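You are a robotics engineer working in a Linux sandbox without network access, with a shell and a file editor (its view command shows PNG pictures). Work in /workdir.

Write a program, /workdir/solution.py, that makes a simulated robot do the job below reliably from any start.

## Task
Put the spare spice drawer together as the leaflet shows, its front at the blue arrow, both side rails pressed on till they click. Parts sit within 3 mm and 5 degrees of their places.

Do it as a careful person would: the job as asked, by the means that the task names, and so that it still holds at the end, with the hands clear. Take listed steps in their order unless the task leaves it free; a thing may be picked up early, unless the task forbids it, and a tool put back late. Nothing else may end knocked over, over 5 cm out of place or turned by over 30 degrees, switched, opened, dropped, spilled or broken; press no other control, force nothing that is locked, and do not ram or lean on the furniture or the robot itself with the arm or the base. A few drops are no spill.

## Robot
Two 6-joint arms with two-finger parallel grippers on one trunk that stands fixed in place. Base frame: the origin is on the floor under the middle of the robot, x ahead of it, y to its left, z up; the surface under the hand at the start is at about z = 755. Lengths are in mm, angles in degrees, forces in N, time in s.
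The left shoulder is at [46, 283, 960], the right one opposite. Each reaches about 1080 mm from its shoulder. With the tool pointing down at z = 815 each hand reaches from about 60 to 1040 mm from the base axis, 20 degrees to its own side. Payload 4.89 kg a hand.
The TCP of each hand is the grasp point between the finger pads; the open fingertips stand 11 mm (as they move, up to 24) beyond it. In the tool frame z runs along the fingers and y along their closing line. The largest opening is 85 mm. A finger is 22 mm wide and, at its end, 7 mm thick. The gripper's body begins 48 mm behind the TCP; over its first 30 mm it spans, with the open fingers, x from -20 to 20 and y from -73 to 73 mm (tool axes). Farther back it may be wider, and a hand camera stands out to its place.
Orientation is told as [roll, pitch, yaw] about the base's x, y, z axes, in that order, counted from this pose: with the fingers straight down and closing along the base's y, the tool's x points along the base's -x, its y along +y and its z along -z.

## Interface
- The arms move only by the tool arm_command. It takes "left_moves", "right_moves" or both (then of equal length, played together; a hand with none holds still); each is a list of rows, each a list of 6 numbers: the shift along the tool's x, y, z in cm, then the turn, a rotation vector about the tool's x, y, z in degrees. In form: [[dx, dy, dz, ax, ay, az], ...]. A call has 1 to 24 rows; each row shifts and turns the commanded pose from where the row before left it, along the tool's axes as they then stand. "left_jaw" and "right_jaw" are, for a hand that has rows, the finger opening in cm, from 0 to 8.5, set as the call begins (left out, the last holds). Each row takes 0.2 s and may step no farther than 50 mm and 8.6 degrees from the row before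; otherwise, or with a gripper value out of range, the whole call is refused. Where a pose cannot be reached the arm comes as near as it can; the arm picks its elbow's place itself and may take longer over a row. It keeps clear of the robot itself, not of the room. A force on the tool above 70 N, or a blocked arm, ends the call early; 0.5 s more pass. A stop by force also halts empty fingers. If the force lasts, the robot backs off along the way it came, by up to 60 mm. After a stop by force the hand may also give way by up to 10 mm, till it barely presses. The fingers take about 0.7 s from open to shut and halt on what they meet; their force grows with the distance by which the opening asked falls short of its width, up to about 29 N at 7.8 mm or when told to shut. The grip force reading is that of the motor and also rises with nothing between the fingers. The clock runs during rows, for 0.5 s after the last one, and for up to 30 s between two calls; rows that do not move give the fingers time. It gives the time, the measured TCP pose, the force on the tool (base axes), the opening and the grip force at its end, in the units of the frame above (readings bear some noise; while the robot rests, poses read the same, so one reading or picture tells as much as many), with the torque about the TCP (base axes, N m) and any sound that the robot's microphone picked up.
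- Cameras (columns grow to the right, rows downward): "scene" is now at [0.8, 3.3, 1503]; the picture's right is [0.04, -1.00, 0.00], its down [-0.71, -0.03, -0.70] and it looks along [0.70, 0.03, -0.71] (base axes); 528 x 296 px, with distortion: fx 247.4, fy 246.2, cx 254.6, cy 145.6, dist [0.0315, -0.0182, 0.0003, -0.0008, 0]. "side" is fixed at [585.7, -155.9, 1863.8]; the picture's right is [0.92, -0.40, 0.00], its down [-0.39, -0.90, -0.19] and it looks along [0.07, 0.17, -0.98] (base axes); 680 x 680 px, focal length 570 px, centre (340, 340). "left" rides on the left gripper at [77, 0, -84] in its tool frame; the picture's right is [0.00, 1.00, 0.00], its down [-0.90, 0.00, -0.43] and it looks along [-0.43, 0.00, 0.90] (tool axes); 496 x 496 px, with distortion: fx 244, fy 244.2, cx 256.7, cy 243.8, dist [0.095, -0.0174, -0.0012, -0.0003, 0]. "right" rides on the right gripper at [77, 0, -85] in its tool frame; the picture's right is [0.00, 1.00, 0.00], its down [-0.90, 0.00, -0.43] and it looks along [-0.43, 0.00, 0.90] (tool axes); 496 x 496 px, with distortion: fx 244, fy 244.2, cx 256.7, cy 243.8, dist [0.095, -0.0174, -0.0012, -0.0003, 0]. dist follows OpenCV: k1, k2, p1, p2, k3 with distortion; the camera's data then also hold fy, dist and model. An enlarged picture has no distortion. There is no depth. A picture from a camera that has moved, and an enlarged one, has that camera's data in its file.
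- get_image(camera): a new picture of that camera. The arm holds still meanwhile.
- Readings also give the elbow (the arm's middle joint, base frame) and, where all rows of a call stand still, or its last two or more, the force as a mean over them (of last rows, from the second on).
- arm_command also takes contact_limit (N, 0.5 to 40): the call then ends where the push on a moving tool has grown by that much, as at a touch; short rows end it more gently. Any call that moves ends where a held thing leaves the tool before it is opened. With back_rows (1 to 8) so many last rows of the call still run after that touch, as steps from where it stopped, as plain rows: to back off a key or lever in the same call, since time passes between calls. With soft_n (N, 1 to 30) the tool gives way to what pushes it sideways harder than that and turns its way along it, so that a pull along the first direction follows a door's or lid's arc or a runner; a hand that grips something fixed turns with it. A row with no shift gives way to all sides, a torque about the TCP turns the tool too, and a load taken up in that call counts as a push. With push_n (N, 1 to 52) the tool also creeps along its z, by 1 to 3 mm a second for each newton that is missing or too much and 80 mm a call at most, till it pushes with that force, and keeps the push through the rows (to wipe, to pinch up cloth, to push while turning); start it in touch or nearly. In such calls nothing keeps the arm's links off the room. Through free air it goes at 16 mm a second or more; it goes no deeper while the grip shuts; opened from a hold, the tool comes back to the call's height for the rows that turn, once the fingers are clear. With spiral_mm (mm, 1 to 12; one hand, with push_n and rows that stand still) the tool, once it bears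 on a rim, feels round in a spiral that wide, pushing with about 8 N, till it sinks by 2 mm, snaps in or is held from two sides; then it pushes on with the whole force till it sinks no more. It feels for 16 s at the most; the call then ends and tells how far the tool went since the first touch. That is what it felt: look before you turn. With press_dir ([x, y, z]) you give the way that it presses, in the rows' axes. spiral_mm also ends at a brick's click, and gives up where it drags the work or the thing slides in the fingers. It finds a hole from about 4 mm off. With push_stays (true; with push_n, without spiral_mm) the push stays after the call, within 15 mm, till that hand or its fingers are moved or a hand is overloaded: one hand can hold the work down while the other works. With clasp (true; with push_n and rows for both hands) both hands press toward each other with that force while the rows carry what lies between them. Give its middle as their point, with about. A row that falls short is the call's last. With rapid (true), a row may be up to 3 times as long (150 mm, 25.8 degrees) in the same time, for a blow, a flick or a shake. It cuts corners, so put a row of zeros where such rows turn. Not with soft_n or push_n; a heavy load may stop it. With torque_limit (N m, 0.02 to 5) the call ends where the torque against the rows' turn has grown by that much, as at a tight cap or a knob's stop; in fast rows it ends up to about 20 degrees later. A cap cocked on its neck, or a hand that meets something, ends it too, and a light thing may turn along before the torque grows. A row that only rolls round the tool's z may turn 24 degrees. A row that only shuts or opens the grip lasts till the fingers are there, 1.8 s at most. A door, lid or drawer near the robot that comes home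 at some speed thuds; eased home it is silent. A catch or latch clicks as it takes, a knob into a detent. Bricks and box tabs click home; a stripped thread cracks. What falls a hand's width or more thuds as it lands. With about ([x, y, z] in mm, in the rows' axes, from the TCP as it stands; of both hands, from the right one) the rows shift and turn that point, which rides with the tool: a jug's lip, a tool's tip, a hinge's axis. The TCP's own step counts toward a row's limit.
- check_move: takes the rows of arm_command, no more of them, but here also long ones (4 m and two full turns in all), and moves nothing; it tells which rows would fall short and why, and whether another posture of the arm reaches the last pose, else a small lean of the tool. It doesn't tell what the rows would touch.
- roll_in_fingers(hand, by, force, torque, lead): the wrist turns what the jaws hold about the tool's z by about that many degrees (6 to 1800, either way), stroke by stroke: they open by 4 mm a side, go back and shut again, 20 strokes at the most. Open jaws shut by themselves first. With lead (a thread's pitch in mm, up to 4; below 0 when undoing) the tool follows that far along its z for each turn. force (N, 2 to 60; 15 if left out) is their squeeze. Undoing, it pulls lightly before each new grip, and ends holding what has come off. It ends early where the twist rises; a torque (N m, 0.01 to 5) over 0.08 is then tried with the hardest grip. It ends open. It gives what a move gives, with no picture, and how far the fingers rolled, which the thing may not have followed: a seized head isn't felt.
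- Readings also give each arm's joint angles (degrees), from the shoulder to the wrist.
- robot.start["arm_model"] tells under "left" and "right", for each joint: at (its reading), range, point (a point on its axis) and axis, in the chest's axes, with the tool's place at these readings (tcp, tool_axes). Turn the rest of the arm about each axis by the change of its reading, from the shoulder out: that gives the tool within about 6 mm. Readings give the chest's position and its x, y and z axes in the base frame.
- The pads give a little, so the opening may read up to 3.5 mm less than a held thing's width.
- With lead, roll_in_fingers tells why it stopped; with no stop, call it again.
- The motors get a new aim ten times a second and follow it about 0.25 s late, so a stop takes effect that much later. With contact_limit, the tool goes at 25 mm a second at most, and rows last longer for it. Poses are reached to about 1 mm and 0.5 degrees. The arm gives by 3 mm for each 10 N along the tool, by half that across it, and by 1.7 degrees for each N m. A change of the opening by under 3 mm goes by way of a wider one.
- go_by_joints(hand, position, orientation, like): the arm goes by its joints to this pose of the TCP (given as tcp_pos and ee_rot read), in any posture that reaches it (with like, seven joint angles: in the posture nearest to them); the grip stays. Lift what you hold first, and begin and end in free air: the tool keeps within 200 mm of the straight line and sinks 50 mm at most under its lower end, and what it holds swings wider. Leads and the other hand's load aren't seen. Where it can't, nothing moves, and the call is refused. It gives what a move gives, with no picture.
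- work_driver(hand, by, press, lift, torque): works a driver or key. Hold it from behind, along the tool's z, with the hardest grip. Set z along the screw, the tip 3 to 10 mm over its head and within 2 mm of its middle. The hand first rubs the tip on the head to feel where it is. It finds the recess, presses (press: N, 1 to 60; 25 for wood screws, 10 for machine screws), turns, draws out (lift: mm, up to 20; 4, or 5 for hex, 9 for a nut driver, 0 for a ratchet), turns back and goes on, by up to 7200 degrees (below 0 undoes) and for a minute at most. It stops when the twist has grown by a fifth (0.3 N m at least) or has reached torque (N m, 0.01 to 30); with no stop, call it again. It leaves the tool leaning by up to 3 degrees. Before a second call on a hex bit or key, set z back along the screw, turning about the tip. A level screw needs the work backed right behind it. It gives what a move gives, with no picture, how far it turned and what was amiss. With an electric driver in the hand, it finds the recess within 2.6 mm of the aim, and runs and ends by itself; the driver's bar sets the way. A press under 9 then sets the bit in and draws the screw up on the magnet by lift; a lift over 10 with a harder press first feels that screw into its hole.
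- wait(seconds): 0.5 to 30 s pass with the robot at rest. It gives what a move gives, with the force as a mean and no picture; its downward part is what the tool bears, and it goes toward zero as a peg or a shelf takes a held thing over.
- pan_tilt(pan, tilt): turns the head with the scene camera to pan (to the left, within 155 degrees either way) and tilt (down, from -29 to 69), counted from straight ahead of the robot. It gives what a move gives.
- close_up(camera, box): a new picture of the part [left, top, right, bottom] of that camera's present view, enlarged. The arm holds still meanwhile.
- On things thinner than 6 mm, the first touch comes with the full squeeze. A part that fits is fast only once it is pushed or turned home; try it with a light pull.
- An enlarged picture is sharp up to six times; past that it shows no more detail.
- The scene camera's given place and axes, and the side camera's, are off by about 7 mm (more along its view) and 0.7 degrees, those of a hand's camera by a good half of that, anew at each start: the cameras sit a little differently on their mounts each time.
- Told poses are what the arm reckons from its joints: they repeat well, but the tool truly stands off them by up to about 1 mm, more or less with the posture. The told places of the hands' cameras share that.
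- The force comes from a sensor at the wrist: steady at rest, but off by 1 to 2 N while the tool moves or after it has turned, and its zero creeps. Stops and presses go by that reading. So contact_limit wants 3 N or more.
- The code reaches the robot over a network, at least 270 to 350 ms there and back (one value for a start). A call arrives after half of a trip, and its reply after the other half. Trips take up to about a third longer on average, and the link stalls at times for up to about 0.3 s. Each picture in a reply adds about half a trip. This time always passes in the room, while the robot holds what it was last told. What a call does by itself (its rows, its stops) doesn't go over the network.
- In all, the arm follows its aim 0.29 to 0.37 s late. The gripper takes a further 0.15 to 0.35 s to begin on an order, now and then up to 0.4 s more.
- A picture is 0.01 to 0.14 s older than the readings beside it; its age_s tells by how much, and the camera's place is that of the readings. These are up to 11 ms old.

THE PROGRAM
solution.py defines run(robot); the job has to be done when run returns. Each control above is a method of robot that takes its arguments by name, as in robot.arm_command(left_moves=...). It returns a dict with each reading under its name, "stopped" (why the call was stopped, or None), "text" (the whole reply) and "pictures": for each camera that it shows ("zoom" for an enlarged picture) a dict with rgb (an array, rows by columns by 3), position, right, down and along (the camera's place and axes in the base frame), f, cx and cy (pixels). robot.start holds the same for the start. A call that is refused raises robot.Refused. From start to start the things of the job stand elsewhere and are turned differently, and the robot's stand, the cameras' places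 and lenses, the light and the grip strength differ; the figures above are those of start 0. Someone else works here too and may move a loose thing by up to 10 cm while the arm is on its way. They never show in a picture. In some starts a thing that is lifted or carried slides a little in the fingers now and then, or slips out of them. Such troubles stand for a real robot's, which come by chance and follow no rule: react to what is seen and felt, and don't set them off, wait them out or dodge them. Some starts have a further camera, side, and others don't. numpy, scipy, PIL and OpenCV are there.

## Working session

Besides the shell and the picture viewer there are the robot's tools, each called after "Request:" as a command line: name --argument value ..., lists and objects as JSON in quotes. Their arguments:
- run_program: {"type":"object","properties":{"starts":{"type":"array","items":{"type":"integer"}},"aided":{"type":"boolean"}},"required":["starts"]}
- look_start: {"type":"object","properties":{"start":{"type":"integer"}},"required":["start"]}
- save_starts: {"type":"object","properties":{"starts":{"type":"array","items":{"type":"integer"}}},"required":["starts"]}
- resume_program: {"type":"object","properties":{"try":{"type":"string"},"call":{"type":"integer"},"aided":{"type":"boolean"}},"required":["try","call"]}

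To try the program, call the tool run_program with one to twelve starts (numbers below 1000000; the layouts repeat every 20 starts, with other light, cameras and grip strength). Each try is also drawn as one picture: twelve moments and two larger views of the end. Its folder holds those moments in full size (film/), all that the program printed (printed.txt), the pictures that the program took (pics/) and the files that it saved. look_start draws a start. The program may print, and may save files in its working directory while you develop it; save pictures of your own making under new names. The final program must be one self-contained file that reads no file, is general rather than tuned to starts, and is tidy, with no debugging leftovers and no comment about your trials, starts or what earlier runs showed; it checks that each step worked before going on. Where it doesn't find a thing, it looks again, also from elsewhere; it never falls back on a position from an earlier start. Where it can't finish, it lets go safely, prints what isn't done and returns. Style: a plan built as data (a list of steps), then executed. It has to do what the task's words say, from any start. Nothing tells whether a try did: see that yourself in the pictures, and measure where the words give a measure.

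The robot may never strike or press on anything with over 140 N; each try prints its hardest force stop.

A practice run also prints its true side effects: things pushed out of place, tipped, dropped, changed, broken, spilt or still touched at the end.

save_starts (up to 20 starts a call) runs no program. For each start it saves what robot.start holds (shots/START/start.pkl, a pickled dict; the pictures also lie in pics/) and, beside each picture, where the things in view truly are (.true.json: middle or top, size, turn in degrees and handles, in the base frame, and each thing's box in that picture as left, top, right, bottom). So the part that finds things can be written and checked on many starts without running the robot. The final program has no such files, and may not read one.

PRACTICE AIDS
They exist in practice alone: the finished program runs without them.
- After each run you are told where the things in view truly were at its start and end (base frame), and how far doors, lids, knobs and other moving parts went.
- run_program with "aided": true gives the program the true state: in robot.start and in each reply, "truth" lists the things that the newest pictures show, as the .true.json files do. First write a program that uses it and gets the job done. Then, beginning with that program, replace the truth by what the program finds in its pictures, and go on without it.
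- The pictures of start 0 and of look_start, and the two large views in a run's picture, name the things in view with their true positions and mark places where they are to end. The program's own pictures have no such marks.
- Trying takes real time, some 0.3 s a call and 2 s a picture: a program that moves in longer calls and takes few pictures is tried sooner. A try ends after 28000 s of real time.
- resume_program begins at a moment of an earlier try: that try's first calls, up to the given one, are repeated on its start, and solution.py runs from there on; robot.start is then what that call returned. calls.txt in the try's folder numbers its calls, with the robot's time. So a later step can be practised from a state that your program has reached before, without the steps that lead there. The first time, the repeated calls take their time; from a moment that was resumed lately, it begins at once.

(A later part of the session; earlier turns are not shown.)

```bash
cd /workdir && cat src/a_geom.py src/b_models.py
```

```text
"""Assembles the spice drawer: back, front, dividers, side rails, handle and label clip.

Every part has a small solid model.  The models are matched to the edges in the pictures of the
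head and hand cameras, first to find the parts and then to line each held part up with its seat.
Lengths are in mm, angles in degrees, poses are 4x4 matrices in the robot's base frame.
"""
import itertools
from collections import namedtuple
from functools import cached_property, lru_cache

import cv2
import numpy as np
from scipy.spatial import cKDTree
from scipy.spatial.transform import Rotation

# ---------------------------------------------------------------------------------- poses


def pose(x=0.0, y=0.0, z=0.0, roll=0.0, pitch=0.0, yaw=0.0):
    T = np.eye(4)
    T[:3, :3] = Rotation.from_euler("xyz", [roll, pitch, yaw], degrees=True).as_matrix()
    T[:3, 3] = x, y, z
    return T


def from_twist(twist):
    """Pose(s) from a shift and a rotation vector."""
    twist = np.asarray(twist, float)
    T = np.zeros(twist.shape[:-1] + (4, 4))
    T[..., :3, :3] = Rotation.from_rotvec(twist[..., 3:], degrees=True).as_matrix()
    T[..., :3, 3] = twist[..., :3]
    T[..., 3, 3] = 1
    return T


def to_twist(T):
    return np.r_[T[:3, 3], Rotation.from_matrix(T[:3, :3]).as_rotvec(degrees=True)]


inv = np.linalg.inv
norm = np.linalg.norm


def apply(T, points):
    return np.asarray(points) @ T[:3, :3].T + T[:3, 3]


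def unit(v):
    return v / (norm(v, axis=-1, keepdims=True) + 1e-12)


def yaw_of(T):
    return np.degrees(np.arctan2(T[1, 0], T[0, 0]))


def tilt_of(T):
    return np.degrees(np.arccos(np.clip(T[2, 2], -1, 1)))


def gap(A, B):
    """Distance and angle between two poses."""
    twist = to_twist(inv(A) @ B)
    return norm(twist[:3]), norm(twist[3:])


class Frame:
    """A pose that rides on another one.  Its anchor, if any, is the value told by the robot."""

    def __init__(self, local, parent=None, anchor=None):
        self.local, self.parent, self.anchor = local, parent, anchor

    @property
    def world(self):
        return self.local if self.parent is None else self.parent.world @ self.local

    def chain(self):
        return [self] + (self.parent.chain() if self.parent else [])

    def put(self, world, parent=None):
        self.local = world if parent is None else inv(parent.world) @ world
        self.parent = parent


# ---------------------------------------------------------------------------------- solid models

Box = namedtuple("Box", "x y z colour")
Rod = namedtuple("Rod", "start end radius colour")
Edge = namedtuple("Edge", "points tangents normals radii")
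SAMPLE_STEP = 3.0
SIDES = (-1, 1)
X, Y, Z = np.eye(3)


def line(a, b, normals=np.zeros(3), radius=0.0):
    """A straight edge between faces with these normals, or one side of a rod of that radius."""
    a, b = np.array(a, float), np.array(b, float)
    count = max(2, int(round(norm(b - a) / SAMPLE_STEP)))
    t = (np.arange(count)[:, None] + 0.7) / (count + 0.4)
    return Edge(a + t * (b - a), np.tile(unit(b - a), (count, 1)),
                np.broadcast_to(normals, (count, 2, 3)), np.full(count, radius))


def circle(centre, axis, radius, count=12):
    u = unit(np.cross(axis, [0.48, 0.6, 0.64]))
    t = np.linspace(0, 2 * np.pi, count, endpoint=False)[:, None]
    out = np.cos(t) * u + np.sin(t) * np.cross(axis, u)
    return Edge(centre + radius * out, np.cross(axis, out), np.stack([out, 0 * out + axis], 1), np.zeros(count))


def spread_over(count, most):
    """At most so many evenly spread indices."""
    return np.linspace(0, count - 1, min(count, most)).astype(int)


class Shape:
    """A union of boxes and rods, with marks (holes, print) as further edges."""

    def __init__(self, boxes=(), rods=(), marks=()):
        self.boxes, self.marks = list(boxes), list(marks)
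        self.rods = [Rod(np.array(r.start, float), np.array(r.end, float), *r[2:]) for r in rods]
        spans = np.sort(np.array([b[:3] for b in self.boxes], float).reshape(-1, 3, 2))
        self.low, self.high = spans[..., 0], spans[..., 1]

    @cached_property
    def corners(self):
        """Points that span the shape."""
        points = [list(itertools.product(*b[:3])) for b in self.boxes]
        points += [circle(end, unit(r.end - r.start), r.radius, 8).points for r in self.rods for end in r[:2]]
        return np.vstack(points)

    @cached_property
    def edges(self):
        """Samples of all that can show as an edge, and the number of each sample's edge."""
        edges = self._box_edges() + self.marks
        for start, end, radius, _ in self.rods:
            axis = unit(end - start)
            edges += [circle(start, -axis, radius), circle(end, axis, radius)]
            edges += [line(start, end, radius=radius * s) for s in SIDES]
        numbers = np.repeat(np.arange(len(edges)), [len(e.points) for e in edges])
        return Edge(*map(np.concatenate, zip(*edges))), numbers

    def _box_edges(self):
        """The boxes' edges, but for stretches that are buried or lie flush in a face."""
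        edges = []
        colours = np.array([b.colour for b in self.boxes] + [""])
        for low, high in zip(self.low, self.high):
            for axis, i, j in itertools.product(range(3), (0, 1), (0, 1)):
                u, v, w = np.roll(np.eye(3), -axis, axis=0)
                start = low + (i * v + j * w) * (high - low)
                edge = line(start, start + u * (high - low), [SIDES[i] * v, SIDES[j] * w])
                around = edge.points[:, None, None] + 0.1 * np.array([v + w, v - w, w - v, -v - w])[:, None]
                inside = ((around > self.low) & (around < self.high)).all(-1)
                fill = colours[np.where(inside.any(-1), inside.argmax(-1), -1)]
                keep = np.array([(f == "").sum() % 2 == 1 or len(set(f)) > 2 for f in fill])
                edges.append(Edge(*(field[keep] for field in edge)))
        return edges

    @cached_property
    def skin(self):
        """Points spread over the surface, with their normals and colours."""
        rng = np.random.default_rng(0)
        samples = []
        for low, high, box in zip(self.low, self.high, self.boxes):
            for axis, side in itertools.product(range(3), (0, 1)):
                places = rng.uniform(0.1, 0.9, (int(np.prod(np.delete(high - low, axis)) / 40), 3))
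                places[:, axis] = side
                points, normal = low + places * (high - low), SIDES[side] * np.eye(3)[axis]
                samples += [(p, normal, box.colour) for p in points[self.distance(points + 0.1 * normal) > 0]]
        for start, end, _, colour in self.rods:
            samples += [(p, np.zeros(3), colour) for p in line(start, end).points]
        return [np.array(field) for field in zip(*samples)]

    @cached_property
    def spheres(self):
        """Centres and radii of spheres that fill the shape."""
        spheres = []
        for low, high in zip(self.low, self.high):
            radius = min(high - low) / 2
            counts = np.ceil((high - low - 2 * radius) / max(1.3 * radius, 7)).astype(int) + 1
            grid = [np.linspace(a + radius, b - radius, n) for a, b, n in zip(low, high, counts)]
            spheres += [(*p, radius) for p in itertools.product(*grid)]
            spheres += [(*p, 0) for p in itertools.product(*zip(low, high))]
        for start, end, radius, _ in self.rods:
            length = norm(end - start)
            if length < radius:
                spheres += [(*p, 0) for p in circle((start + end) / 2, unit(end - start), radius).points]
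                continue
            inset = unit(end - start) * min(radius, length / 2)
            spheres += [(*p, radius) for p in np.linspace(start + inset, end - inset, int(length / radius))]
        spheres = np.array(spheres)
        return spheres[:, :3], spheres[:, 3]

    def outline(self, eye):
        """Points, tangents and edge numbers of the edges that face eye."""
        edge, numbers = self.edges
        sight = eye - edge.points
        facing = (edge.normals * sight[:, None]).sum(2).max(1) >= 0
        points = edge.points + unit(np.cross(sight, edge.tangents)) * edge.radii[:, None]
        return points[facing], edge.tangents[facing], numbers[facing]

    def distance(self, points):
        """From each point to the surface; below zero inside."""
        out = np.maximum(self.low - points[:, None], points[:, None] - self.high)
        nearest = (norm(out.clip(min=0), axis=2) + out.max(2).clip(max=0)).min(1, initial=np.inf)
        for start, end, radius, _ in self.rods:
            axis = unit(end - start)
            along = (points - start) @ axis
            out = np.c_[norm(points - start - np.outer(along, axis), axis=1) - radius,
                        np.maximum(-along, along - norm(end - start))]
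            nearest = np.minimum(nearest, norm(out.clip(min=0), axis=1) + out.max(1).clip(max=0))
        return nearest

    def cast(self, eye, rays, grow):
        """How far along each ray from eye it first meets the shape, grown by so much."""
        rays = rays + 1e-9
        first = np.full(len(rays), np.inf)
        inverse = np.ascontiguousarray(1 / rays.T)
        for low, high in zip(self.low, self.high):
            a, b = (low - grow - eye)[:, None] * inverse, (high + grow - eye)[:, None] * inverse
            enter, leave = np.minimum(a, b).max(0), np.maximum(a, b).min(0)
            first = np.where((enter > 0) & (enter < np.minimum(leave, first)), enter, first)
        for start, end, radius, _ in self.rods:
            axis, off = unit(end - start), eye - start
            rise = rays @ axis + 1e-9
            a, b = (-grow - off @ axis) / rise, (norm(end - start) + grow - off @ axis) / rise
            flat, off = rays - np.outer(rise, axis), off - axis * (off @ axis)
            square = np.einsum("ij,ij->i", flat, flat) + 1e-9
            middle = -(flat @ off) / square
            half = np.sqrt((middle ** 2 - (off @ off - (radius + grow) ** 2) / square).clip(min=0))
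            enter, leave = np.maximum(np.minimum(a, b), middle - half), np.minimum(np.maximum(a, b), middle + half)
            first = np.where((enter > 0) & (enter < np.minimum(leave, first)), enter, first)
        return first


class Body(Frame):
    """A shape at a pose; the pose is None while the thing has not been found."""

    def __init__(self, name, shape, local=None, parent=None):
        super().__init__(local, parent)
        self.name, self.shape = name, shape

    @property
    def corners(self):
        return apply(self.world, self.shape.corners)

    @property
    def middle(self):
        return apply(self.world, (self.shape.corners.min(0) + self.shape.corners.max(0)) / 2)

    def cast(self, eye, rays, grow):
        T = self.world
        return self.shape.cast(apply(inv(T), eye), rays @ T[:3, :3], grow)

    def clearance(self, centres, radii):
        """The least gap to these spheres; a lower bound of it where it is wide."""
        local = apply(inv(self.world), centres)
        outside = np.maximum(self.shape.corners.min(0) - local, local - self.shape.corners.max(0))
        gaps = norm(outside.clip(min=0), axis=1) - radii
        near = gaps < 60
        gaps[near] = self.shape.distance(local[near]) - radii[near]
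        return gaps.min()


def even(half):
    return -half, half


def base_shape():
    """The base: x runs from its front to its back, z is up.  The parts' axes follow suit."""
    boxes = [Box(even(100), even(98), (0, 8), "white")]
    for s in SIDES:
        boxes += [Box(even(100), (98 * s, 110 * s), (0, 58), "dark"),
                  Box((-94, 100), (110 * s, 117 * s), (20.5, 39), "metal")]
        for x, half in ((-90, 4.5), (-43, 3), (0, 3), (43, 3), (90, 4.5)):
            boxes += [Box((x + t * half, x + t * (half + 4)), (93 * s, 98 * s), (8, 54), "dark") for t in SIDES]
    return Shape(boxes, marks=[circle(np.array([60 * t, 104 * s, 58]), Z, 3.5) for s in SIDES for t in SIDES])


def back_shape():
    ribs = [Box((-9, -4), (3 * s, 7 * s), (0, 46), "white") for s in SIDES]
    return Shape([Box(even(4), even(97.5), (0, 58), "white")] + ribs)


def front_shape():
    face = (-27, -11)
    boxes = [Box(even(4), even(97.5), (0, 50), "dark"), Box((-11, -4), even(88), (0, 50), "black"),
             Box(face, even(25), (-5, 82), "white")]
    for s in SIDES:
        boxes.append(Box((4, 9), (3 * s, 7 * s), (0, 46), "dark"))
        boxes += [Box(face, (a * s, b * s), (-5, top), "white")
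                  for a, b, top in ((25, 59.5, 86), (59.5, 68.5, 64), (68.5, 122, 86))]
    return Shape(boxes)


def lengthwise_shape():
    stops = [-85.5, -46, -40, -3, 3, 40, 46, 85.5]
    return Shape([Box(even(2.5), stops[i:i + 2], (0, 22.5 if i % 2 else 46), "blue") for i in range(7)])


def cross_shape():
    halves = [Box(even(2.5), (3 * s, 97.5 * s), (0, 46), "yellow") for s in SIDES]
    return Shape([Box(even(2.5), even(3), (23.5, 46), "yellow")] + halves)


def rail_shape():
    rods = [Rod((0, -84.5, 0), (0, 84.5, 0), 6, "metal")]
    for s in SIDES:
        rods += [Rod((0, 60 * s, top), (0, 60 * s, foot), radius, "metal")
                 for top, foot, radius in ((0, -20, 5.2), (-19, -28.7, 3))]
    return Shape(rods=rods)


def handle_shape():
    rods = [Rod((0, -84.5, 0), (0, 84.5, 0), 6, "metal")]
    for s in SIDES:
        rods += [Rod((start, 64 * s, 0), (end, 64 * s, 0), radius, "metal")
                 for start, end, radius in ((0, 29, 5), (28, 30, 9), (29, 49, 4), (48.2, 50, 9))]
    return Shape(rods=rods)


def clip_shape():
    legs = [Box((8.5 * s, 11.5 * s), even(23), (0, 18), "red") for s in SIDES]
    label = Box((-11.7, -11.5), even(20), (4, 16.5), "label")
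    return Shape([Box(even(11.5), even(23), (18, 22), "red"), label] + legs)


def panel_rack_shape():
    return Shape([Box(even(135), even(75), (0, 14), "wood")])


def fittings_rack_shape():
    return Shape([Box((-135, -39), even(85), (0, 17), "wood"), Box((-39, 135), even(85), (0, 13), "wood"),
                  Box((22.3, 38.3), even(85), (13, 47), "wood")])


def leaflet_shape():
    rows = [line((0, -201, z), (0, 201, z), -X) for z in (5.5, 93, 181, 268)]
    columns = [line((0, 100.5 * i, 93), (0, 100.5 * i, 268), -X) for i in range(-2, 3)]
    return Shape([Box((0, 2), even(210), (0, 300), "white")], marks=rows + columns)


def fingertip(opening):
    """How far the fingertips stand beyond the TCP at that opening."""
    return np.sqrt(57.5 ** 2 - (opening / 2 - 5.65) ** 2) - 33


@lru_cache(maxsize=None)
def gripper_shape(opening):
    half, tip = opening / 2, fingertip(opening)
    boxes = [Box(even(19), even(38), (-100, -48), "dark")]
    rods = [Rod((0, 0, -90), (0, 0, -200), 39, "dark")]
    for s in SIDES:
        boxes += [Box(even(11), (half * s, (half + 7) * s), (tip - 37.5, tip), "dark"),
                  Box(even(7.5), ((half + 7) * s, (half + 14) * s), (tip - 42, tip - 5), "dark"),
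                  Box(even(13.5), ((half + 2) * s, (half + 31) * s), (tip - 57, tip - 40), "dark")]
        for t in SIDES:
            rods += [Rod((13 * t, 13 * s, -77), (13 * t, (half + 7.5) * s, tip - 37), 7, "dark"),
                     Rod((7 * t, 60 * s, tip - 100), (7 * t, (half + 25.5) * s, tip - 46), 8, "dark")]
    return Shape(boxes, rods)


CAMERA_HOUSING = Shape([Box((64, 98), even(16), (-112, -80), "dark"), Box((36, 70), even(8), (-120, -100), "dark")])
```

```bash
cd /workdir && cat src/c_vision.py
```

```text
# ---------------------------------------------------------------------------------- pictures

# Ranges of log(R/G), log(G/B) and log(G), all counted from the colour of the table.
COLOURS = {
    "yellow": ((0.08, 0.62), (0.6, 9), (-9, 9)),
    "blue": ((-9, -0.13), (-9, -0.04), (-2.6, 9)),
    "red": ((0.42, 9), (-0.25, 0.25), (-9, 9)),
    "wood": ((0.1, 0.42), (0.19, 0.58), (-9, 9)),
    "dark": (even(0.13), even(0.15), (-9, -0.6)),
    "black": (even(0.15), even(0.17), (-9, -0.6)),
    "white": (even(0.13), even(0.17), (-0.75, 9)),
    "label": (even(0.25), even(0.3), (-9, 9)),
    "metal": (even(0.13), even(0.19), (-9, 9)),
}
EDGE_FLOOR = 3.0    # an edge counts from so many times the picture's grain
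DIRECTIONS = 8      # bins for the direction of edges


def told_pose(picture):
    """The camera's pose as the robot reckons it."""
    T = np.eye(4)
    axes = np.array([picture["right"], picture["down"], picture["along"]], float).T
    T[:3, :3] = Rotation.from_matrix(axes).as_matrix()
    T[:3, 3] = picture["position"]
    return T


class View:
    """An enlarged picture, with the camera's pose and the robot's bodies (blinds) at that time."""

    def __init__(self, picture, camera, blinds):
        self.camera, self.blinds, self.stand = camera, blinds, camera.stand
        self.offset = inv(self.stand.anchor) @ told_pose(picture)
        self.f = float(picture["f"])
        self.centre = np.array([picture["cx"], picture["cy"]], float) - 0.5
        self.rgb = np.asarray(picture["rgb"], np.float32)
        self.size = np.array(self.rgb.shape[1::-1])
        tone = cv2.GaussianBlur(np.sqrt(self.rgb + 10), (0, 0), 0.6)
        self.slopes = [cv2.Scharr(tone, cv2.CV_32F, *d) / 32 for d in ((1, 0), (0, 1))]
        self.grain = max(float(np.median(norm(self.slopes[0], axis=2))), 0.02)

    @property
    def world(self):
        return self.stand.world @ self.offset @ self.camera.mount.local

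    @property
    def eye(self):
        return self.world[:3, 3]

    def project(self, points):
        """Pixels and depths of points."""
        local = apply(inv(self.world), points)
        depth = local[..., 2].clip(min=1e-3)
        return self.centre + self.f * local[..., :2] / depth[..., None], depth

    def rays(self, pixels):
        """Rays of unit depth through pixels."""
        flat = (np.atleast_2d(pixels) - self.centre) / self.f
        return np.c_[flat, np.ones(len(flat))] @ self.world[:3, :3].T

    def frames(self, pixels):
        return ((pixels > 3) & (pixels < self.size - 4)).all(-1)

    def sees(self, points, scene, own=None):
        """Which of the points are in the picture and not hidden."""
        seen = self.frames(self.project(points)[0])
        eye = self.eye
        for body in list(scene) + self.blinds:
            grow = -0.1 if body is own else 1.5 if body in self.blinds else 0.2
            seen[seen] = body.cast(eye, points[seen] - eye, grow) > 1
        return seen

    def tones_at(self, points):
        column, row = np.rint(self.project(points)[0]).astype(int).clip(0, self.size - 1).T
        return self.tones[row, column]

    @cached_property
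    def tones(self):
        red, green, blue = np.moveaxis(np.log(cv2.GaussianBlur(self.rgb, (0, 0), 0.7) + 4), 2, 0)
        return np.dstack([red - green, green - blue, green])

    def is_colour(self, colour, tones):
        low, high = np.array(COLOURS[colour]).T + self.camera.white
        return ((tones > low) & (tones < high)).all(-1)

    @cached_property
    def edge_maps(self):
        """For each direction, where the picture has an edge."""
        strongest = (self.slopes[0] ** 2 + self.slopes[1] ** 2).argmax(2)[..., None]
        dx, dy = (np.take_along_axis(s, strongest, 2)[..., 0] * (20 / self.grain) for s in self.slopes)
        edges = cv2.Canny(dx.astype(np.int16), dy.astype(np.int16), 45, 90, L2gradient=True) > 0
        direction = np.arctan2(dy, dx) / np.pi * DIRECTIONS
        return [edges & (abs((direction - k + DIRECTIONS / 2) % DIRECTIONS - DIRECTIONS / 2) < 0.9)
                for k in range(DIRECTIONS)]

    def edges_near(self, pixels, normals, reach):
        """Offsets along the normals, and strengths, of the clearest edges within reach."""
        steps = np.arange(-reach - 1, reach + 2)
        tangents = normals[:, ::-1] * [1, -1]
        slope = 0
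        for aside in (-1.5, 0, 1.5):
            at = ((pixels + aside * tangents)[:, None] + steps[:, None] * normals[:, None]).astype(np.float32)
            for axis in (0, 1):
                slope = slope + cv2.remap(self.slopes[axis], at, None, cv2.INTER_CUBIC) * normals[:, axis, None, None]
        strength = norm(slope, axis=2) / 3
        before, peak, after = strength[:, :-2], strength[:, 1:-1], strength[:, 2:]
        offsets = steps[1:-1] + 0.5 * (after - before) / (2 * peak - before - after).clip(min=1e-6)
        peak = np.where((peak > before) & (peak >= after), peak, 0) / self.grain
        best = np.argsort(-peak, axis=1)[:, :4]
        return np.take_along_axis(offsets, best, 1), np.take_along_axis(peak, best, 1)


# ---------------------------------------------------------------------------------- fine matching


class Trace:
    """The visible outline of one body in one view, with the picture's edges next to it."""

    def __init__(self, view, body, scene, reach):
        self.view, self.body = view, body
        T = body.world
        local, tangents, numbers = body.shape.outline(apply(inv(T), view.eye))
        pixels, depth = view.project(apply(T, local))
        heading = view.project(apply(T, local + tangents))[0] - pixels
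        keep = view.sees(apply(T, local), scene, body) & (norm(heading, axis=1) * depth / view.f > 0.2)
        self.count = int(keep.sum())
        self.local, self.pixels, numbers = local[keep], pixels[keep], numbers[keep]
        self.normals = unit(heading[keep])[:, ::-1] * [1, -1]
        self.scale = depth[keep] / view.f
        if self.count and reach:
            span = int(np.clip(reach / np.median(self.scale), 3, 60))
            self.offsets, strength = view.edges_near(self.pixels, self.normals, span)
            self.clear = (strength / EDGE_FLOOR - 1).clip(min=0)
            self.weight = (np.bincount(numbers)[numbers] ** -0.5 * np.where(self._crowded(numbers), 0.1, 1)
                           / (0.3 ** 2 + (0.5 * self.scale) ** 2))

    def _crowded(self, numbers):
        """Samples whose edge blurs into a neighbouring one."""
        radius = max(3.0, 0.7 * SAMPLE_STEP / np.median(self.scale))
        i, j = cKDTree(self.pixels).query_pairs(radius, output_type="ndarray").T
        apart = abs(((self.pixels[i] - self.pixels[j]) * self.normals[i]).sum(1))
        parallel = abs((self.normals[i] * self.normals[j]).sum(1)) > 0.95
        close = (numbers[i] != numbers[j]) & parallel & (apart > 0.4) & (apart < 2.8)
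        crowded = np.zeros(self.count, bool)
        crowded[i[close]] = crowded[j[close]] = True
        return crowded

    def misfit(self, slack):
        """Per sample: the way to its likeliest edge in mm, and the trust in that edge."""
        moved = self.view.project(apply(self.body.world, self.local))[0] - self.pixels
        way = (self.offsets - (moved * self.normals).sum(1)[:, None]) * self.scale[:, None]
        near = np.exp(-0.5 * (way / np.hypot(slack, 0.5 * self.scale)[:, None]) ** 2)
        best = (near * np.sqrt(self.clear)).argmax(1)
        rows = np.arange(self.count)
        trust = near[rows, best] * self.clear[rows, best].clip(max=1)
        return np.where(trust > 0, way[rows, best], 0), trust

    def leverage(self, free):
        """How the samples move across their edges (mm) with the twists of the free frames."""
        camera = self.view.world
        points = apply(self.body.world, self.local)
        flat = (self.pixels - self.view.centre) / self.view.f
        across = np.c_[self.normals, -(self.normals * flat).sum(1)] @ camera[:3, :3].T
        movers = [(frame, frame.world, 1) for frame in self.body.chain()]
        movers += [(self.view.stand, self.view.stand.world, -1), (self.view.camera.mount, camera, -1)]
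        J = np.zeros((self.count, len(free), 6))
        for frame, T, sign in movers:
            if frame in free:
                turning = np.radians(np.cross(points - T[:3, 3], across))
                J[:, free.index(frame)] += sign * np.c_[across @ T[:3, :3], turning @ T[:3, :3]]
        return J.reshape(self.count, -1)


def traces_of(views, bodies, scene, reach):
    traces = [Trace(view, body, scene, reach) for view in views for body in bodies]
    return [trace for trace in traces if trace.count]


def fit(views, bodies, scene, spreads, slacks=(1.5, 0.7, 0.35)):
    """Adjusts the frames in spreads {frame: six spreads} till the bodies' edges match the views."""
    free = list(spreads)
    anchors = [f.local if f.anchor is None else f.anchor for f in free]
    stiffness = 1 / np.concatenate([np.asarray(spreads[f], float) for f in free]) ** 2
    for slack in slacks:
        traces = traces_of(views, bodies, scene, 3 * slack)
        for _ in range(5):
            H = np.diag(stiffness)
            g = -stiffness * np.concatenate([to_twist(inv(a) @ f.local) for a, f in zip(anchors, free)])
            for trace in traces:
                way, trust = trace.misfit(slack)
                J = trace.leverage(free)
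                weighted = J.T * (trust * trace.weight)
                H += weighted @ J
                g += weighted @ way
            for frame, twist in zip(free, np.linalg.solve(H, g).reshape(-1, 6)):
                frame.local = frame.local @ from_twist(twist)


Match = namedtuple("Match", "share weakest")


def match(views, body, scene):
    """The share of the body's edges that the views bear out: in all, and in the weakest direction."""
    found, expected = np.zeros((6, 6)), 1e-3 * np.eye(6)
    matched, total = 0.0, 10.0
    for trace in traces_of(views, [body], scene, 1.5):
        trust = trace.misfit(0.5)[1]
        J = trace.leverage([body])
        found += J.T * (trust * trace.weight) @ J
        expected += J.T * trace.weight @ J
        matched, total = matched + trust @ trace.weight, total + trace.weight.sum()
    return Match(matched / total, np.linalg.eigvals(np.linalg.solve(expected, found)).real.min())


# ---------------------------------------------------------------------------------- searching


class Probes:
    """A few edge and surface samples of a body and of what rides on it, in the body's frame."""

    def __init__(self, root, group, most):
        edges, skins = [], []
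        for body in group:
            T = inv(root.world) @ body.world
            edge, R = body.shape.edges[0], T[:3, :3]
            points, normals, colours = body.shape.skin
            edges.append((apply(T, edge.points), edge.tangents @ R.T, edge.normals @ R.T, edge.radii))
            skins.append((apply(T, points), normals @ R.T, colours))
        self.edge = Edge(*(f[spread_over(len(f), most)] for f in map(np.concatenate, zip(*edges))))
        self.points, self.normals, self.colours = (f[spread_over(len(f), most // 2)]
                                                   for f in map(np.concatenate, zip(*skins)))


class Clues:
    """What one view says about where a body is, given all other things in it."""

    def __init__(self, view, probes, others, near):
        self.view, self.probes = view, probes
        self.scale = norm(near - view.eye) / view.f
        columns, rows = np.meshgrid(*(np.arange(2, n + 4, 4) for n in view.size))
        rays = view.rays(np.c_[columns.ravel(), rows.ravel()])
        self.depth = np.min([b.cast(view.eye, rays, 0) for b in others + view.blinds], 0).reshape(rows.shape)
        self.to_edge = [cv2.distanceTransform((~edges).astype(np.uint8), cv2.DIST_L2, 3) for edges in view.edge_maps]
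        names, self.colour_index = np.unique(probes.colours, return_inverse=True)
        self.masks = [view.is_colour(name, view.tones).astype(np.float32) for name in names]
        self.maps = {}

    def _maps(self, slack):
        if slack not in self.maps:
            blur = max(1.0, slack / self.scale)
            near = [np.exp(-0.5 * (d / blur) ** 2) for d in self.to_edge]
            wide, narrow = (2 * int(4 * blur) + 1,) * 2, (2 * int(blur) + 1,) * 2
            self.maps = {slack: (np.array([n - 0.7 * cv2.blur(n, wide) for n in near]) - 0.15,
                                 np.array([cv2.blur(m, narrow) for m in self.masks]) - 0.5)}
        return self.maps[slack]

    def _mean(self, maps, layers, points, facing, slack):
        pixels = self.view.centre + self.view.f * points[..., :2] / points[..., 2:].clip(min=1)
        column, row = np.moveaxis((pixels + 0.5).astype(np.int32).clip(0, self.view.size - 1), 2, 0)
        seen = facing & self.view.frames(pixels) & (points[..., 2] < self.depth[row // 4, column // 4] + 4 + slack)
        return (maps[layers, row, column] * seen).sum(1) / (facing.sum(1) + 1)

    def rate(self, poses, slack):
        """How well the body's edges and colours would agree with the picture at these poses."""
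        edge_maps, colour_maps = self._maps(slack)
        probes, edge = self.probes, self.probes.edge
        T = inv(self.view.world) @ poses
        turn, shift = T[:, :3, :3].transpose(0, 2, 1), T[:, None, :3, 3]
        eye = -(shift @ T[:, :3, :3])[:, 0]

        def faces(points, normals):
            return eye @ normals.T >= (points * normals).sum(1)

        points = edge.points @ turn + shift
        across = unit(np.cross(points, edge.tangents @ turn))
        direction = np.rint(np.arctan2(across[..., 1], across[..., 0]) / np.pi * DIRECTIONS).astype(int) % DIRECTIONS
        facing = faces(edge.points, edge.normals[:, 0]) | faces(edge.points, edge.normals[:, 1])
        return (self._mean(edge_maps, direction, points + across * edge.radii[:, None], facing, slack)
                + 0.7 * self._mean(colour_maps, self.colour_index, probes.points @ turn + shift,
                                   faces(probes.points, probes.normals), slack))


def best_apart(poses, scores, points, apart, most):
    """Indices of the best poses that put the points at least so far from each other's."""
    order = np.argsort(-scores)[:40 * most]
    places = (points @ poses[order, :3, :3].transpose(0, 2, 1) + poses[order, None, :3, 3]).reshape(len(order), -1)
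    chosen, left = [], np.arange(len(order))
    while len(left) and len(chosen) < most:
        chosen.append(left[0])
        left = left[norm(places[left] - places[left[0]], axis=1) > apart * np.sqrt(len(points))]
    return order[chosen]


def search(body, views, scene, guesses, slack, freedom, breadth=12):
    """Improves guessed poses, coarse to fine, by random steps; gives the best few and their scores."""
    rng = np.random.default_rng(0)
    group = [body] + [b for b in scene if body in b.chain()[1:]]
    probes = Probes(body, group, 150 if len(group) == 1 else 300)
    clues = [Clues(v, probes, [b for b in scene if b not in group], guesses[:, :3, 3].mean(0)) for v in views]
    points = probes.edge.points
    middle = pose(*points.mean(0))
    if not freedom[3]:
        middle[:3, :3] = guesses[0, :3, :3].T
    extent = (points @ middle[:3, :3]).var(0)
    arms = np.sqrt(extent.sum() - extent)
    stride = np.r_[1, 1, 1, np.degrees(1 / arms.clip(min=20))] * freedom
    poses = guesses
    while True:
        for _ in range(2):
            scores = np.concatenate([np.mean([c.rate(batch, slack) for c in clues], 0)
                                     for batch in np.array_split(poses, len(poses) // 1000 + 1)])
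            keep = best_apart(poses, scores, points[::15], 1.2 * slack, breadth)
            best, scores = poses[keep], scores[keep]
            steps = rng.normal(size=(30 * len(best), 6)) * stride * slack * rng.uniform(0.2, 1, (30 * len(best), 1))
            poses = np.r_[best, np.repeat(best, 30, 0) @ middle @ from_twist(steps) @ inv(middle)]
        if slack < 1.3:
            return best, scores
        slack, breadth = slack * 0.55, max(12, breadth // 2)


def grid_poses(xs, ys, yaws, rest):
    """All poses at these places and turns, for a thing that rests on the table as in rest."""
    x, y, yaw = (g.ravel() for g in np.meshgrid(xs, ys, yaws))
    return from_twist(np.c_[x, y, 0 * x, 0 * x, 0 * x, yaw]) @ rest


def poses_around(T, spread, count):
    """The pose T and random ones around it."""
    rng = np.random.default_rng(0)
    return T @ from_twist(rng.normal(size=(count, 6)) * spread * np.linspace(0, 1, count)[:, None] ** 0.3)
```

```bash
cd /workdir && cat src/d_robot.py src/z_dev.py build.py replay.py
```

```text
# ---------------------------------------------------------------------------------- the robot

TOOL_DOWN = np.diag([-1.0, 1.0, -1.0, 1.0])
STAND_SPREAD = (0.6, 0.6, 0.6, 0.05, 0.05, 0.05)    # how far a told pose may be off


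class Trouble(Exception):
    """A step did not go as planned."""


class Slipped(Trouble):
    """The held part has left the fingers."""


def axes_pose(position, z, x):
    """The pose with that z axis and an x axis as near to x as can be."""
    T = np.eye(4)
    z = unit(z)
    x = unit(x - z * (x @ z))
    T[:3] = np.array([x, np.cross(z, x), z, position]).T
    return T


def shifted(T, shift):
    T = T.copy()
    T[:3, 3] += shift
    return T


def straight(start, end, step=25.0):
    """Poses on the straight way from start to end."""
    twist = to_twist(inv(start) @ end)
    count = int(max(1, np.ceil(norm(twist[:3]) / step), np.ceil(norm(twist[3:]) / 7)))
    return list(start @ from_twist(np.outer(np.arange(1, count + 1) / count, twist)))


class Camera:
    def __init__(self, robot, name, stand, spread):
        self.robot, self.name, self.stand, self.spread = robot, name, stand, spread
        self.lens = robot.start["pictures"][name]
        self.offset = inv(stand.anchor) @ told_pose(self.lens)
        self.mount = Frame(np.eye(4), anchor=np.eye(4))
        self.white = np.zeros(3)

    def shoot(self, points, blinds, margin=15):
        """An enlarged picture of the points and their surroundings; None if they are out of view."""
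        lens, size = self.lens, np.array(self.lens["rgb"].shape[1::-1])
        local = apply(inv(self.stand.world @ self.offset @ self.mount.local), points)
        depth = local[:, 2:].clip(min=20)
        flat = (local[:, :2] / depth).clip(-1.3, 1.3)
        square = (flat ** 2).sum(1, keepdims=True)
        k1, k2 = lens.get("dist", (0, 0))[:2]
        pixels = [lens["cx"], lens["cy"]] + lens["f"] * flat * (1 + k1 * square + k2 * square ** 2)
        pad = margin * lens["f"] / depth
        low, high = (pixels - pad).min(0).clip(0, size), (pixels + pad).max(0).clip(0, size)
        if (high - low).min() < 4:
            return None
        half = size * max(((high - low) / size).max(), 1 / 6) / 2
        middle = ((low + high) / 2).clip(half, size - half)
        box = [int(round(v)) for v in (*(middle - half), *(middle + half))]
        return View(self.robot.close_up(camera=self.name, box=box)["pictures"]["zoom"], self, blinds)


Posture = namedtuple("Posture", "links roll spare")


class Arm:
    """One arm: its kinematics, its bodies and its moves."""

    def __init__(self, robot, name):
        self.robot, self.name, self.side = robot, name, 1 if name == "left" else -1
        model = robot.start["arm_model"][name]
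        points = np.array(model["point"] + [model["tcp"]], float)
        across = np.array(model["axis"][1], float)
        flat = points - np.outer(points @ across, across)
        self.shoulder = points[0] + robot.start["chest position"]
        self.upper, self.fore = norm(flat[3] - flat[1]), norm(flat[4] - flat[3])
        self.inset = (points[5] - points[0]) @ across
        self.wrist, self.hand = abs(np.array(model["axis"][5:]) @ (points[7] - points[5]))
        self.held = self.camera = None
        self._read(robot.start)
        self.aim = self.told
        self.camera = Camera(robot, name, self.tool, (3, 3, 4, 0.4, 0.4, 0.4))
        self.rest = pose(450, 520 * self.side, 1060) @ TOOL_DOWN

    def _read(self, reply):
        self.reply = reply
        self.told = pose(*reply[self.name + "_tcp_pos"], *reply[self.name + "_ee_rot"]) @ TOOL_DOWN
        self.width = float(reply[self.name + "_width"])
        self.force = np.array(reply[self.name + "_force"], float)
        self.tool = Frame(self.told, anchor=self.told)
        if self.camera:
            self.camera.stand = self.tool
        if self.held:
            self.held.parent = self.tool

    def _wrist_axes(self, position, z):
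        """The wrist's centre, the normal of the arm's plane and the axis of the middle wrist joint."""
        centre = position - self.hand * z
        x, y, _ = centre - self.shoulder
        heading = np.arctan2(y, x) - np.arcsin(np.clip(self.inset / np.hypot(x, y), -1, 1))
        across = np.array([-np.sin(heading), np.cos(heading), 0])
        return centre, across, np.cross(z, across)

    def posture(self, T):
        """The links, the last joint's angle and the reach to spare (below 0: not reached) at T."""
        z = T[:3, 2]
        centre, across, middle = self._wrist_axes(T[:3, 3], z)
        bend, middle = np.degrees(np.arcsin(min(norm(middle), 1))), unit(middle)
        roll = np.degrees(np.arctan2(np.cross(middle, -T[:3, 0]) @ z, -T[:3, 0] @ middle))
        inner = centre - self.wrist * middle
        outer = inner - self.inset * across
        span, way = norm(outer - self.shoulder), unit(outer - self.shoulder)
        along = min((span ** 2 + self.upper ** 2 - self.fore ** 2) / (2 * span), self.upper)
        elbow = self.shoulder + along * way + np.sqrt(self.upper ** 2 - along ** 2) * np.cross(way, across)
        inward = np.sign(self.inset) * across
        links = [(self.shoulder + 138 * inward, elbow + 138 * inward, 58), (elbow + 205 * inward, elbow - 50 * inward, 60),
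                 (elbow, outer, 46), (outer - 58 * inward, inner, 42), (inner - 58 * middle, centre, 42),
                 (centre - 58 * z, centre + 70 * z, 42)]
        spare = min(self.upper + self.fore - 12 - span, span - 250, 4 * (bend - 20), 4 * (170 - abs(roll)))
        return Posture(Shape(rods=[Rod(*link, "metal") for link in links]), roll, spare)

    def bodies(self, T=None, opening=None):
        """The links, the gripper and the camera's housing, as they are or would be."""
        tool = self.tool if T is None else Frame(T)
        gripper = gripper_shape(int(round(self.width if opening is None else opening)))
        return [Body("links", self.posture(tool.world).links, np.eye(4)),
                Body("gripper", gripper, np.eye(4), tool), Body("housing", CAMERA_HOUSING, np.eye(4), tool)]

    def swing(self, start, end, step):
        """Poses on the straight way from start to end along which the last joint turns evenly."""
        rolls = self.posture(start).roll, self.posture(end).roll
        angle = np.degrees(np.arccos(np.clip(start[:3, 2] @ end[:3, 2], -1, 1)))
        tip = unit(np.cross(start[:3, 2], end[:3, 2])) * angle
        count = int(max(1, np.ceil(gap(start, end)[0] / step), np.ceil((angle + abs(rolls[1] - rolls[0])) / 7)))
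        poses = [start]
        for t in np.arange(1, count + 1) / count:
            position = start[:3, 3] + t * (end[:3, 3] - start[:3, 3])
            z = Rotation.from_rotvec(t * tip, degrees=True).apply(start[:3, 2])
            level = axes_pose(position, z, -self._wrist_axes(position, z)[2])
            poses += straight(poses[-1], level @ pose(yaw=rolls[0] + t * (rolls[1] - rolls[0])), step + 1)
        return poses[1:]

    def follow(self, poses, jaw=None, pause=1, **options):
        """Moves through the poses and pauses for so many rows; tells why it stopped early, if it did."""
        poses = list(poses) + [poses[-1] if len(poses) else self.aim] * pause
        if jaw is not None:
            options[self.name + "_jaw"] = float(np.clip(jaw, 0, 85)) / 10
        for first in range(0, len(poses), 24):
            chunk = poses[first:first + 24]
            rows = [(to_twist(inv(a) @ b) * [0.1, 0.1, 0.1, 1, 1, 1]).tolist() for a, b in zip([self.aim] + chunk, chunk)]
            self._read(self.robot.arm_command(**{self.name + "_moves": rows}, **options))
            self.aim = chunk[-1]
            distance, angle = gap(self.aim, self.told)
            if self.reply["stopped"] or "push_n" in options or distance > 12 or angle > 5:
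                self.aim = self.told
                return self.reply["stopped"] or (None if "push_n" in options else "the arm fell short")
        return None

    def move(self, poses, **options):
        """Moves through free air; any early stop is trouble."""
        stopped = self.follow(poses, **options)
        if stopped:
            raise Trouble(stopped)
        distance, angle = gap(self.aim, self.told)
        if len(poses) and (distance > 1.5 or angle > 0.7):
            self.aim = self.told
            self.follow([poses[-1]])

    def set_jaw(self, opening):
        self.follow([], jaw=opening, pause=4)




# ---- development harness (not part of the final program)
import pickle as _pk, time as _tm, traceback as _tb, os as _os, builtins as _bi
np.set_printoptions(precision=2, suppress=True, linewidth=220)
_LOG = {"n": 0, "f": None, "call": 0, "t0": _tm.time(), "dir": "."}
def _fmt(x):
    if isinstance(x, Match): return "M(%.2f %.2f)" % x[:2]
    if isinstance(x, (float, np.floating)): return "%.2f" % x
    if isinstance(x, np.ndarray): return "[" + " ".join("%.2f" % v for v in x.ravel()) + "]"
    return str(x)
def _log(*a):
    if _LOG["f"] is None: _LOG["f"] = open(_LOG["dir"] + "/log.txt", "w")
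    _LOG["f"].write(" ".join(_fmt(x) for x in a) + "\n"); _LOG["f"].flush()
def _rpy(T): return np.r_[T[:3, 3], Rotation.from_matrix(T[:3, :3]).as_euler("xyz", degrees=True)]
def _overlay(view, bodies, scene, name):
    im = (255 * (view.rgb / 255) ** 0.75).astype(np.uint8).copy()
    for t in traces_of([view], bodies, scene, 1.5):
        for p, tr in zip(t.pixels, t.misfit(0.5)[1]):
            cv2.circle(im, tuple(int(x) for x in np.round(p * 16)), 10, (0, 255, 0) if tr > .5 else (255, 0, 0), -1, cv2.LINE_AA, 4)
    if view.camera.name != "scene": im = im[::-1, ::-1].copy()
    cv2.putText(im, name + " " + view.camera.name, (3, 12), cv2.FONT_HERSHEY_PLAIN, 1, (255, 255, 0))
    return np.pad(im, ((0, 496 - im.shape[0]), (0, 0), (0, 0)))
def note(tag, body, views, scene, *a):
    _LOG["n"] += 1
    known = body is not None and all(f.local is not None for f in body.chain())
    _log("#%d" % _LOG["n"], "%ds" % (_tm.time() - _LOG["t0"]), tag, *([body.name, _rpy(body.local)] if known else []), *a)
    if views:
        im = np.hstack([_overlay(v, [body] if known else [], scene, "%d %s" % (_LOG["n"], tag)) for v in views[:5]])
        cv2.imwrite(_LOG["dir"] + "/n%03d.jpg" % _LOG["n"], im[..., ::-1])
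def print(*a):
    _log("PRINT", *a); _bi.print(*a)
class _Spy:
    def __init__(s, robot):
        s.r, s.start, s.Refused = robot, robot.start, robot.Refused
        s.f = None if type(robot).__name__ == "Replay" else open("replies.pkl", "wb"); s.keep("start", {}, robot.start)
    def keep(s, n, kw, r):
        if s.f:
            r = dict(r); r["pictures"] = {c: {**p, "rgb": cv2.imencode(".png", p["rgb"])[1] if n == "start" else None} for c, p in r.get("pictures", {}).items()}
            _pk.dump((n, kw, r), s.f); s.f.flush()
    def __getattr__(s, n):
        def call(**kw):
            r = getattr(s.r, n)(**kw); _LOG["call"] += 1; s.keep(n, kw, r)
            if n == "arm_command":
                for h in ("left", "right"):
                    if h + "_moves" in kw:
                        extra = [l for l in r["text"].split("\n") if not l.startswith(("left", "right", "chest", "head", "time_s"))]
                        _log("  c%d t%.0f %s n%d" % (_LOG["call"], r["time_s"], h[0].upper(), len(kw[h + "_moves"])), {k.replace(h + "_", ""): np.round(v, 1).tolist() for k, v in kw.items() if "moves" not in k} or "",
                             r[h + "_tcp_pos"], r[h + "_ee_rot"], "F", r[h + "_force"], "w", r[h + "_width"], *extra, *(["STOP", r["stopped"]] if r["stopped"] and r["stopped"] not in " ".join(extra) else []))
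            return r
        return call
_run = run
def run(robot):
    try: _run(_Spy(robot))
    except Exception: _log(_tb.format_exc()); _bi.print(_tb.format_exc()[-300:])
    _log("END %ds" % (_tm.time() - _LOG["t0"]))
"""python3 build.py [final]: concatenates src/*.py; 'final' strips note(...) calls and the harness."""
import sys,glob,ast
final='final' in sys.argv
s=''.join(open(f).read() for f in sorted(glob.glob('/workdir/src/*.py')) if not(final and 'z_dev' in f))
if final:
    lines=s.split('\n');drop=set()
    for n in ast.walk(ast.parse(s)):
        if isinstance(n,ast.Expr) and isinstance(n.value,ast.Call) and getattr(n.value.func,'id','')=='note': drop|=set(range(n.lineno-1,n.end_lineno))
    s='\n'.join(l for i,l in enumerate(lines) if i not in drop)
ast.parse(s)
open('/workdir/solution.py','w').write(s);print(len(s.split('\n')),'lines')
"""python3 replay.py RUN: feeds a run's recorded replies to the current sources; output in rp/"""
import os;os.environ['OPENBLAS_NUM_THREADS']='1'
import sys,glob,pickle,cv2,shutil,numpy as np
from PIL import Image
def records(run):
    d=glob.glob(f'/workdir/runs/{int(run):03d}_*')[0];f=open(d+'/replies.pkl','rb');out=[]
    pics=iter(sorted(glob.glob(d+'/pics/*_zoom.png'),key=lambda p:int(os.path.basename(p).split('_')[0])))
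    while True:
        try: n,kw,r=pickle.load(f)
        except EOFError: return out
        for c,p in r['pictures'].items():
            if n=='start': p['rgb']=cv2.imdecode(p['rgb'],1)
            elif c=='zoom': p['file']=next(pics,None)
        out.append((n,kw,r))
class Replay:
    replay=1
    class Refused(Exception): pass
    def __init__(s,run): s.rec=records(run);s.start=s.rec[0][2];s.i=0
    def __getattr__(s,name):
        def call(**kw):
            s.i+=1
            if s.i>=len(s.rec): raise SystemExit('end of record')
            n,k,r=s.rec[s.i]
            if n!=name or k.get('camera')!=kw.get('camera') or ('left_moves' in k)!=('left_moves' in kw): raise SystemExit(f'diverged at call {s.i}: {n} vs {name}')
            r=dict(r);r['pictures']={c:{**p,'rgb':np.array(Image.open(p['file']).convert('RGB'))} for c,p in r['pictures'].items()}
            return r
        return call
def load():
    g={'__name__':'sol'}
    for f in sorted(glob.glob('/workdir/src/*.py')): exec(compile(open(f).read(),f,'exec'),g)
    shutil.rmtree('/workdir/rp',ignore_errors=True);os.makedirs('/workdir/rp');g['_LOG']['dir']='/workdir/rp'
    return g
if __name__=='__main__': load()['run'](Replay(sys.argv[1]))
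```

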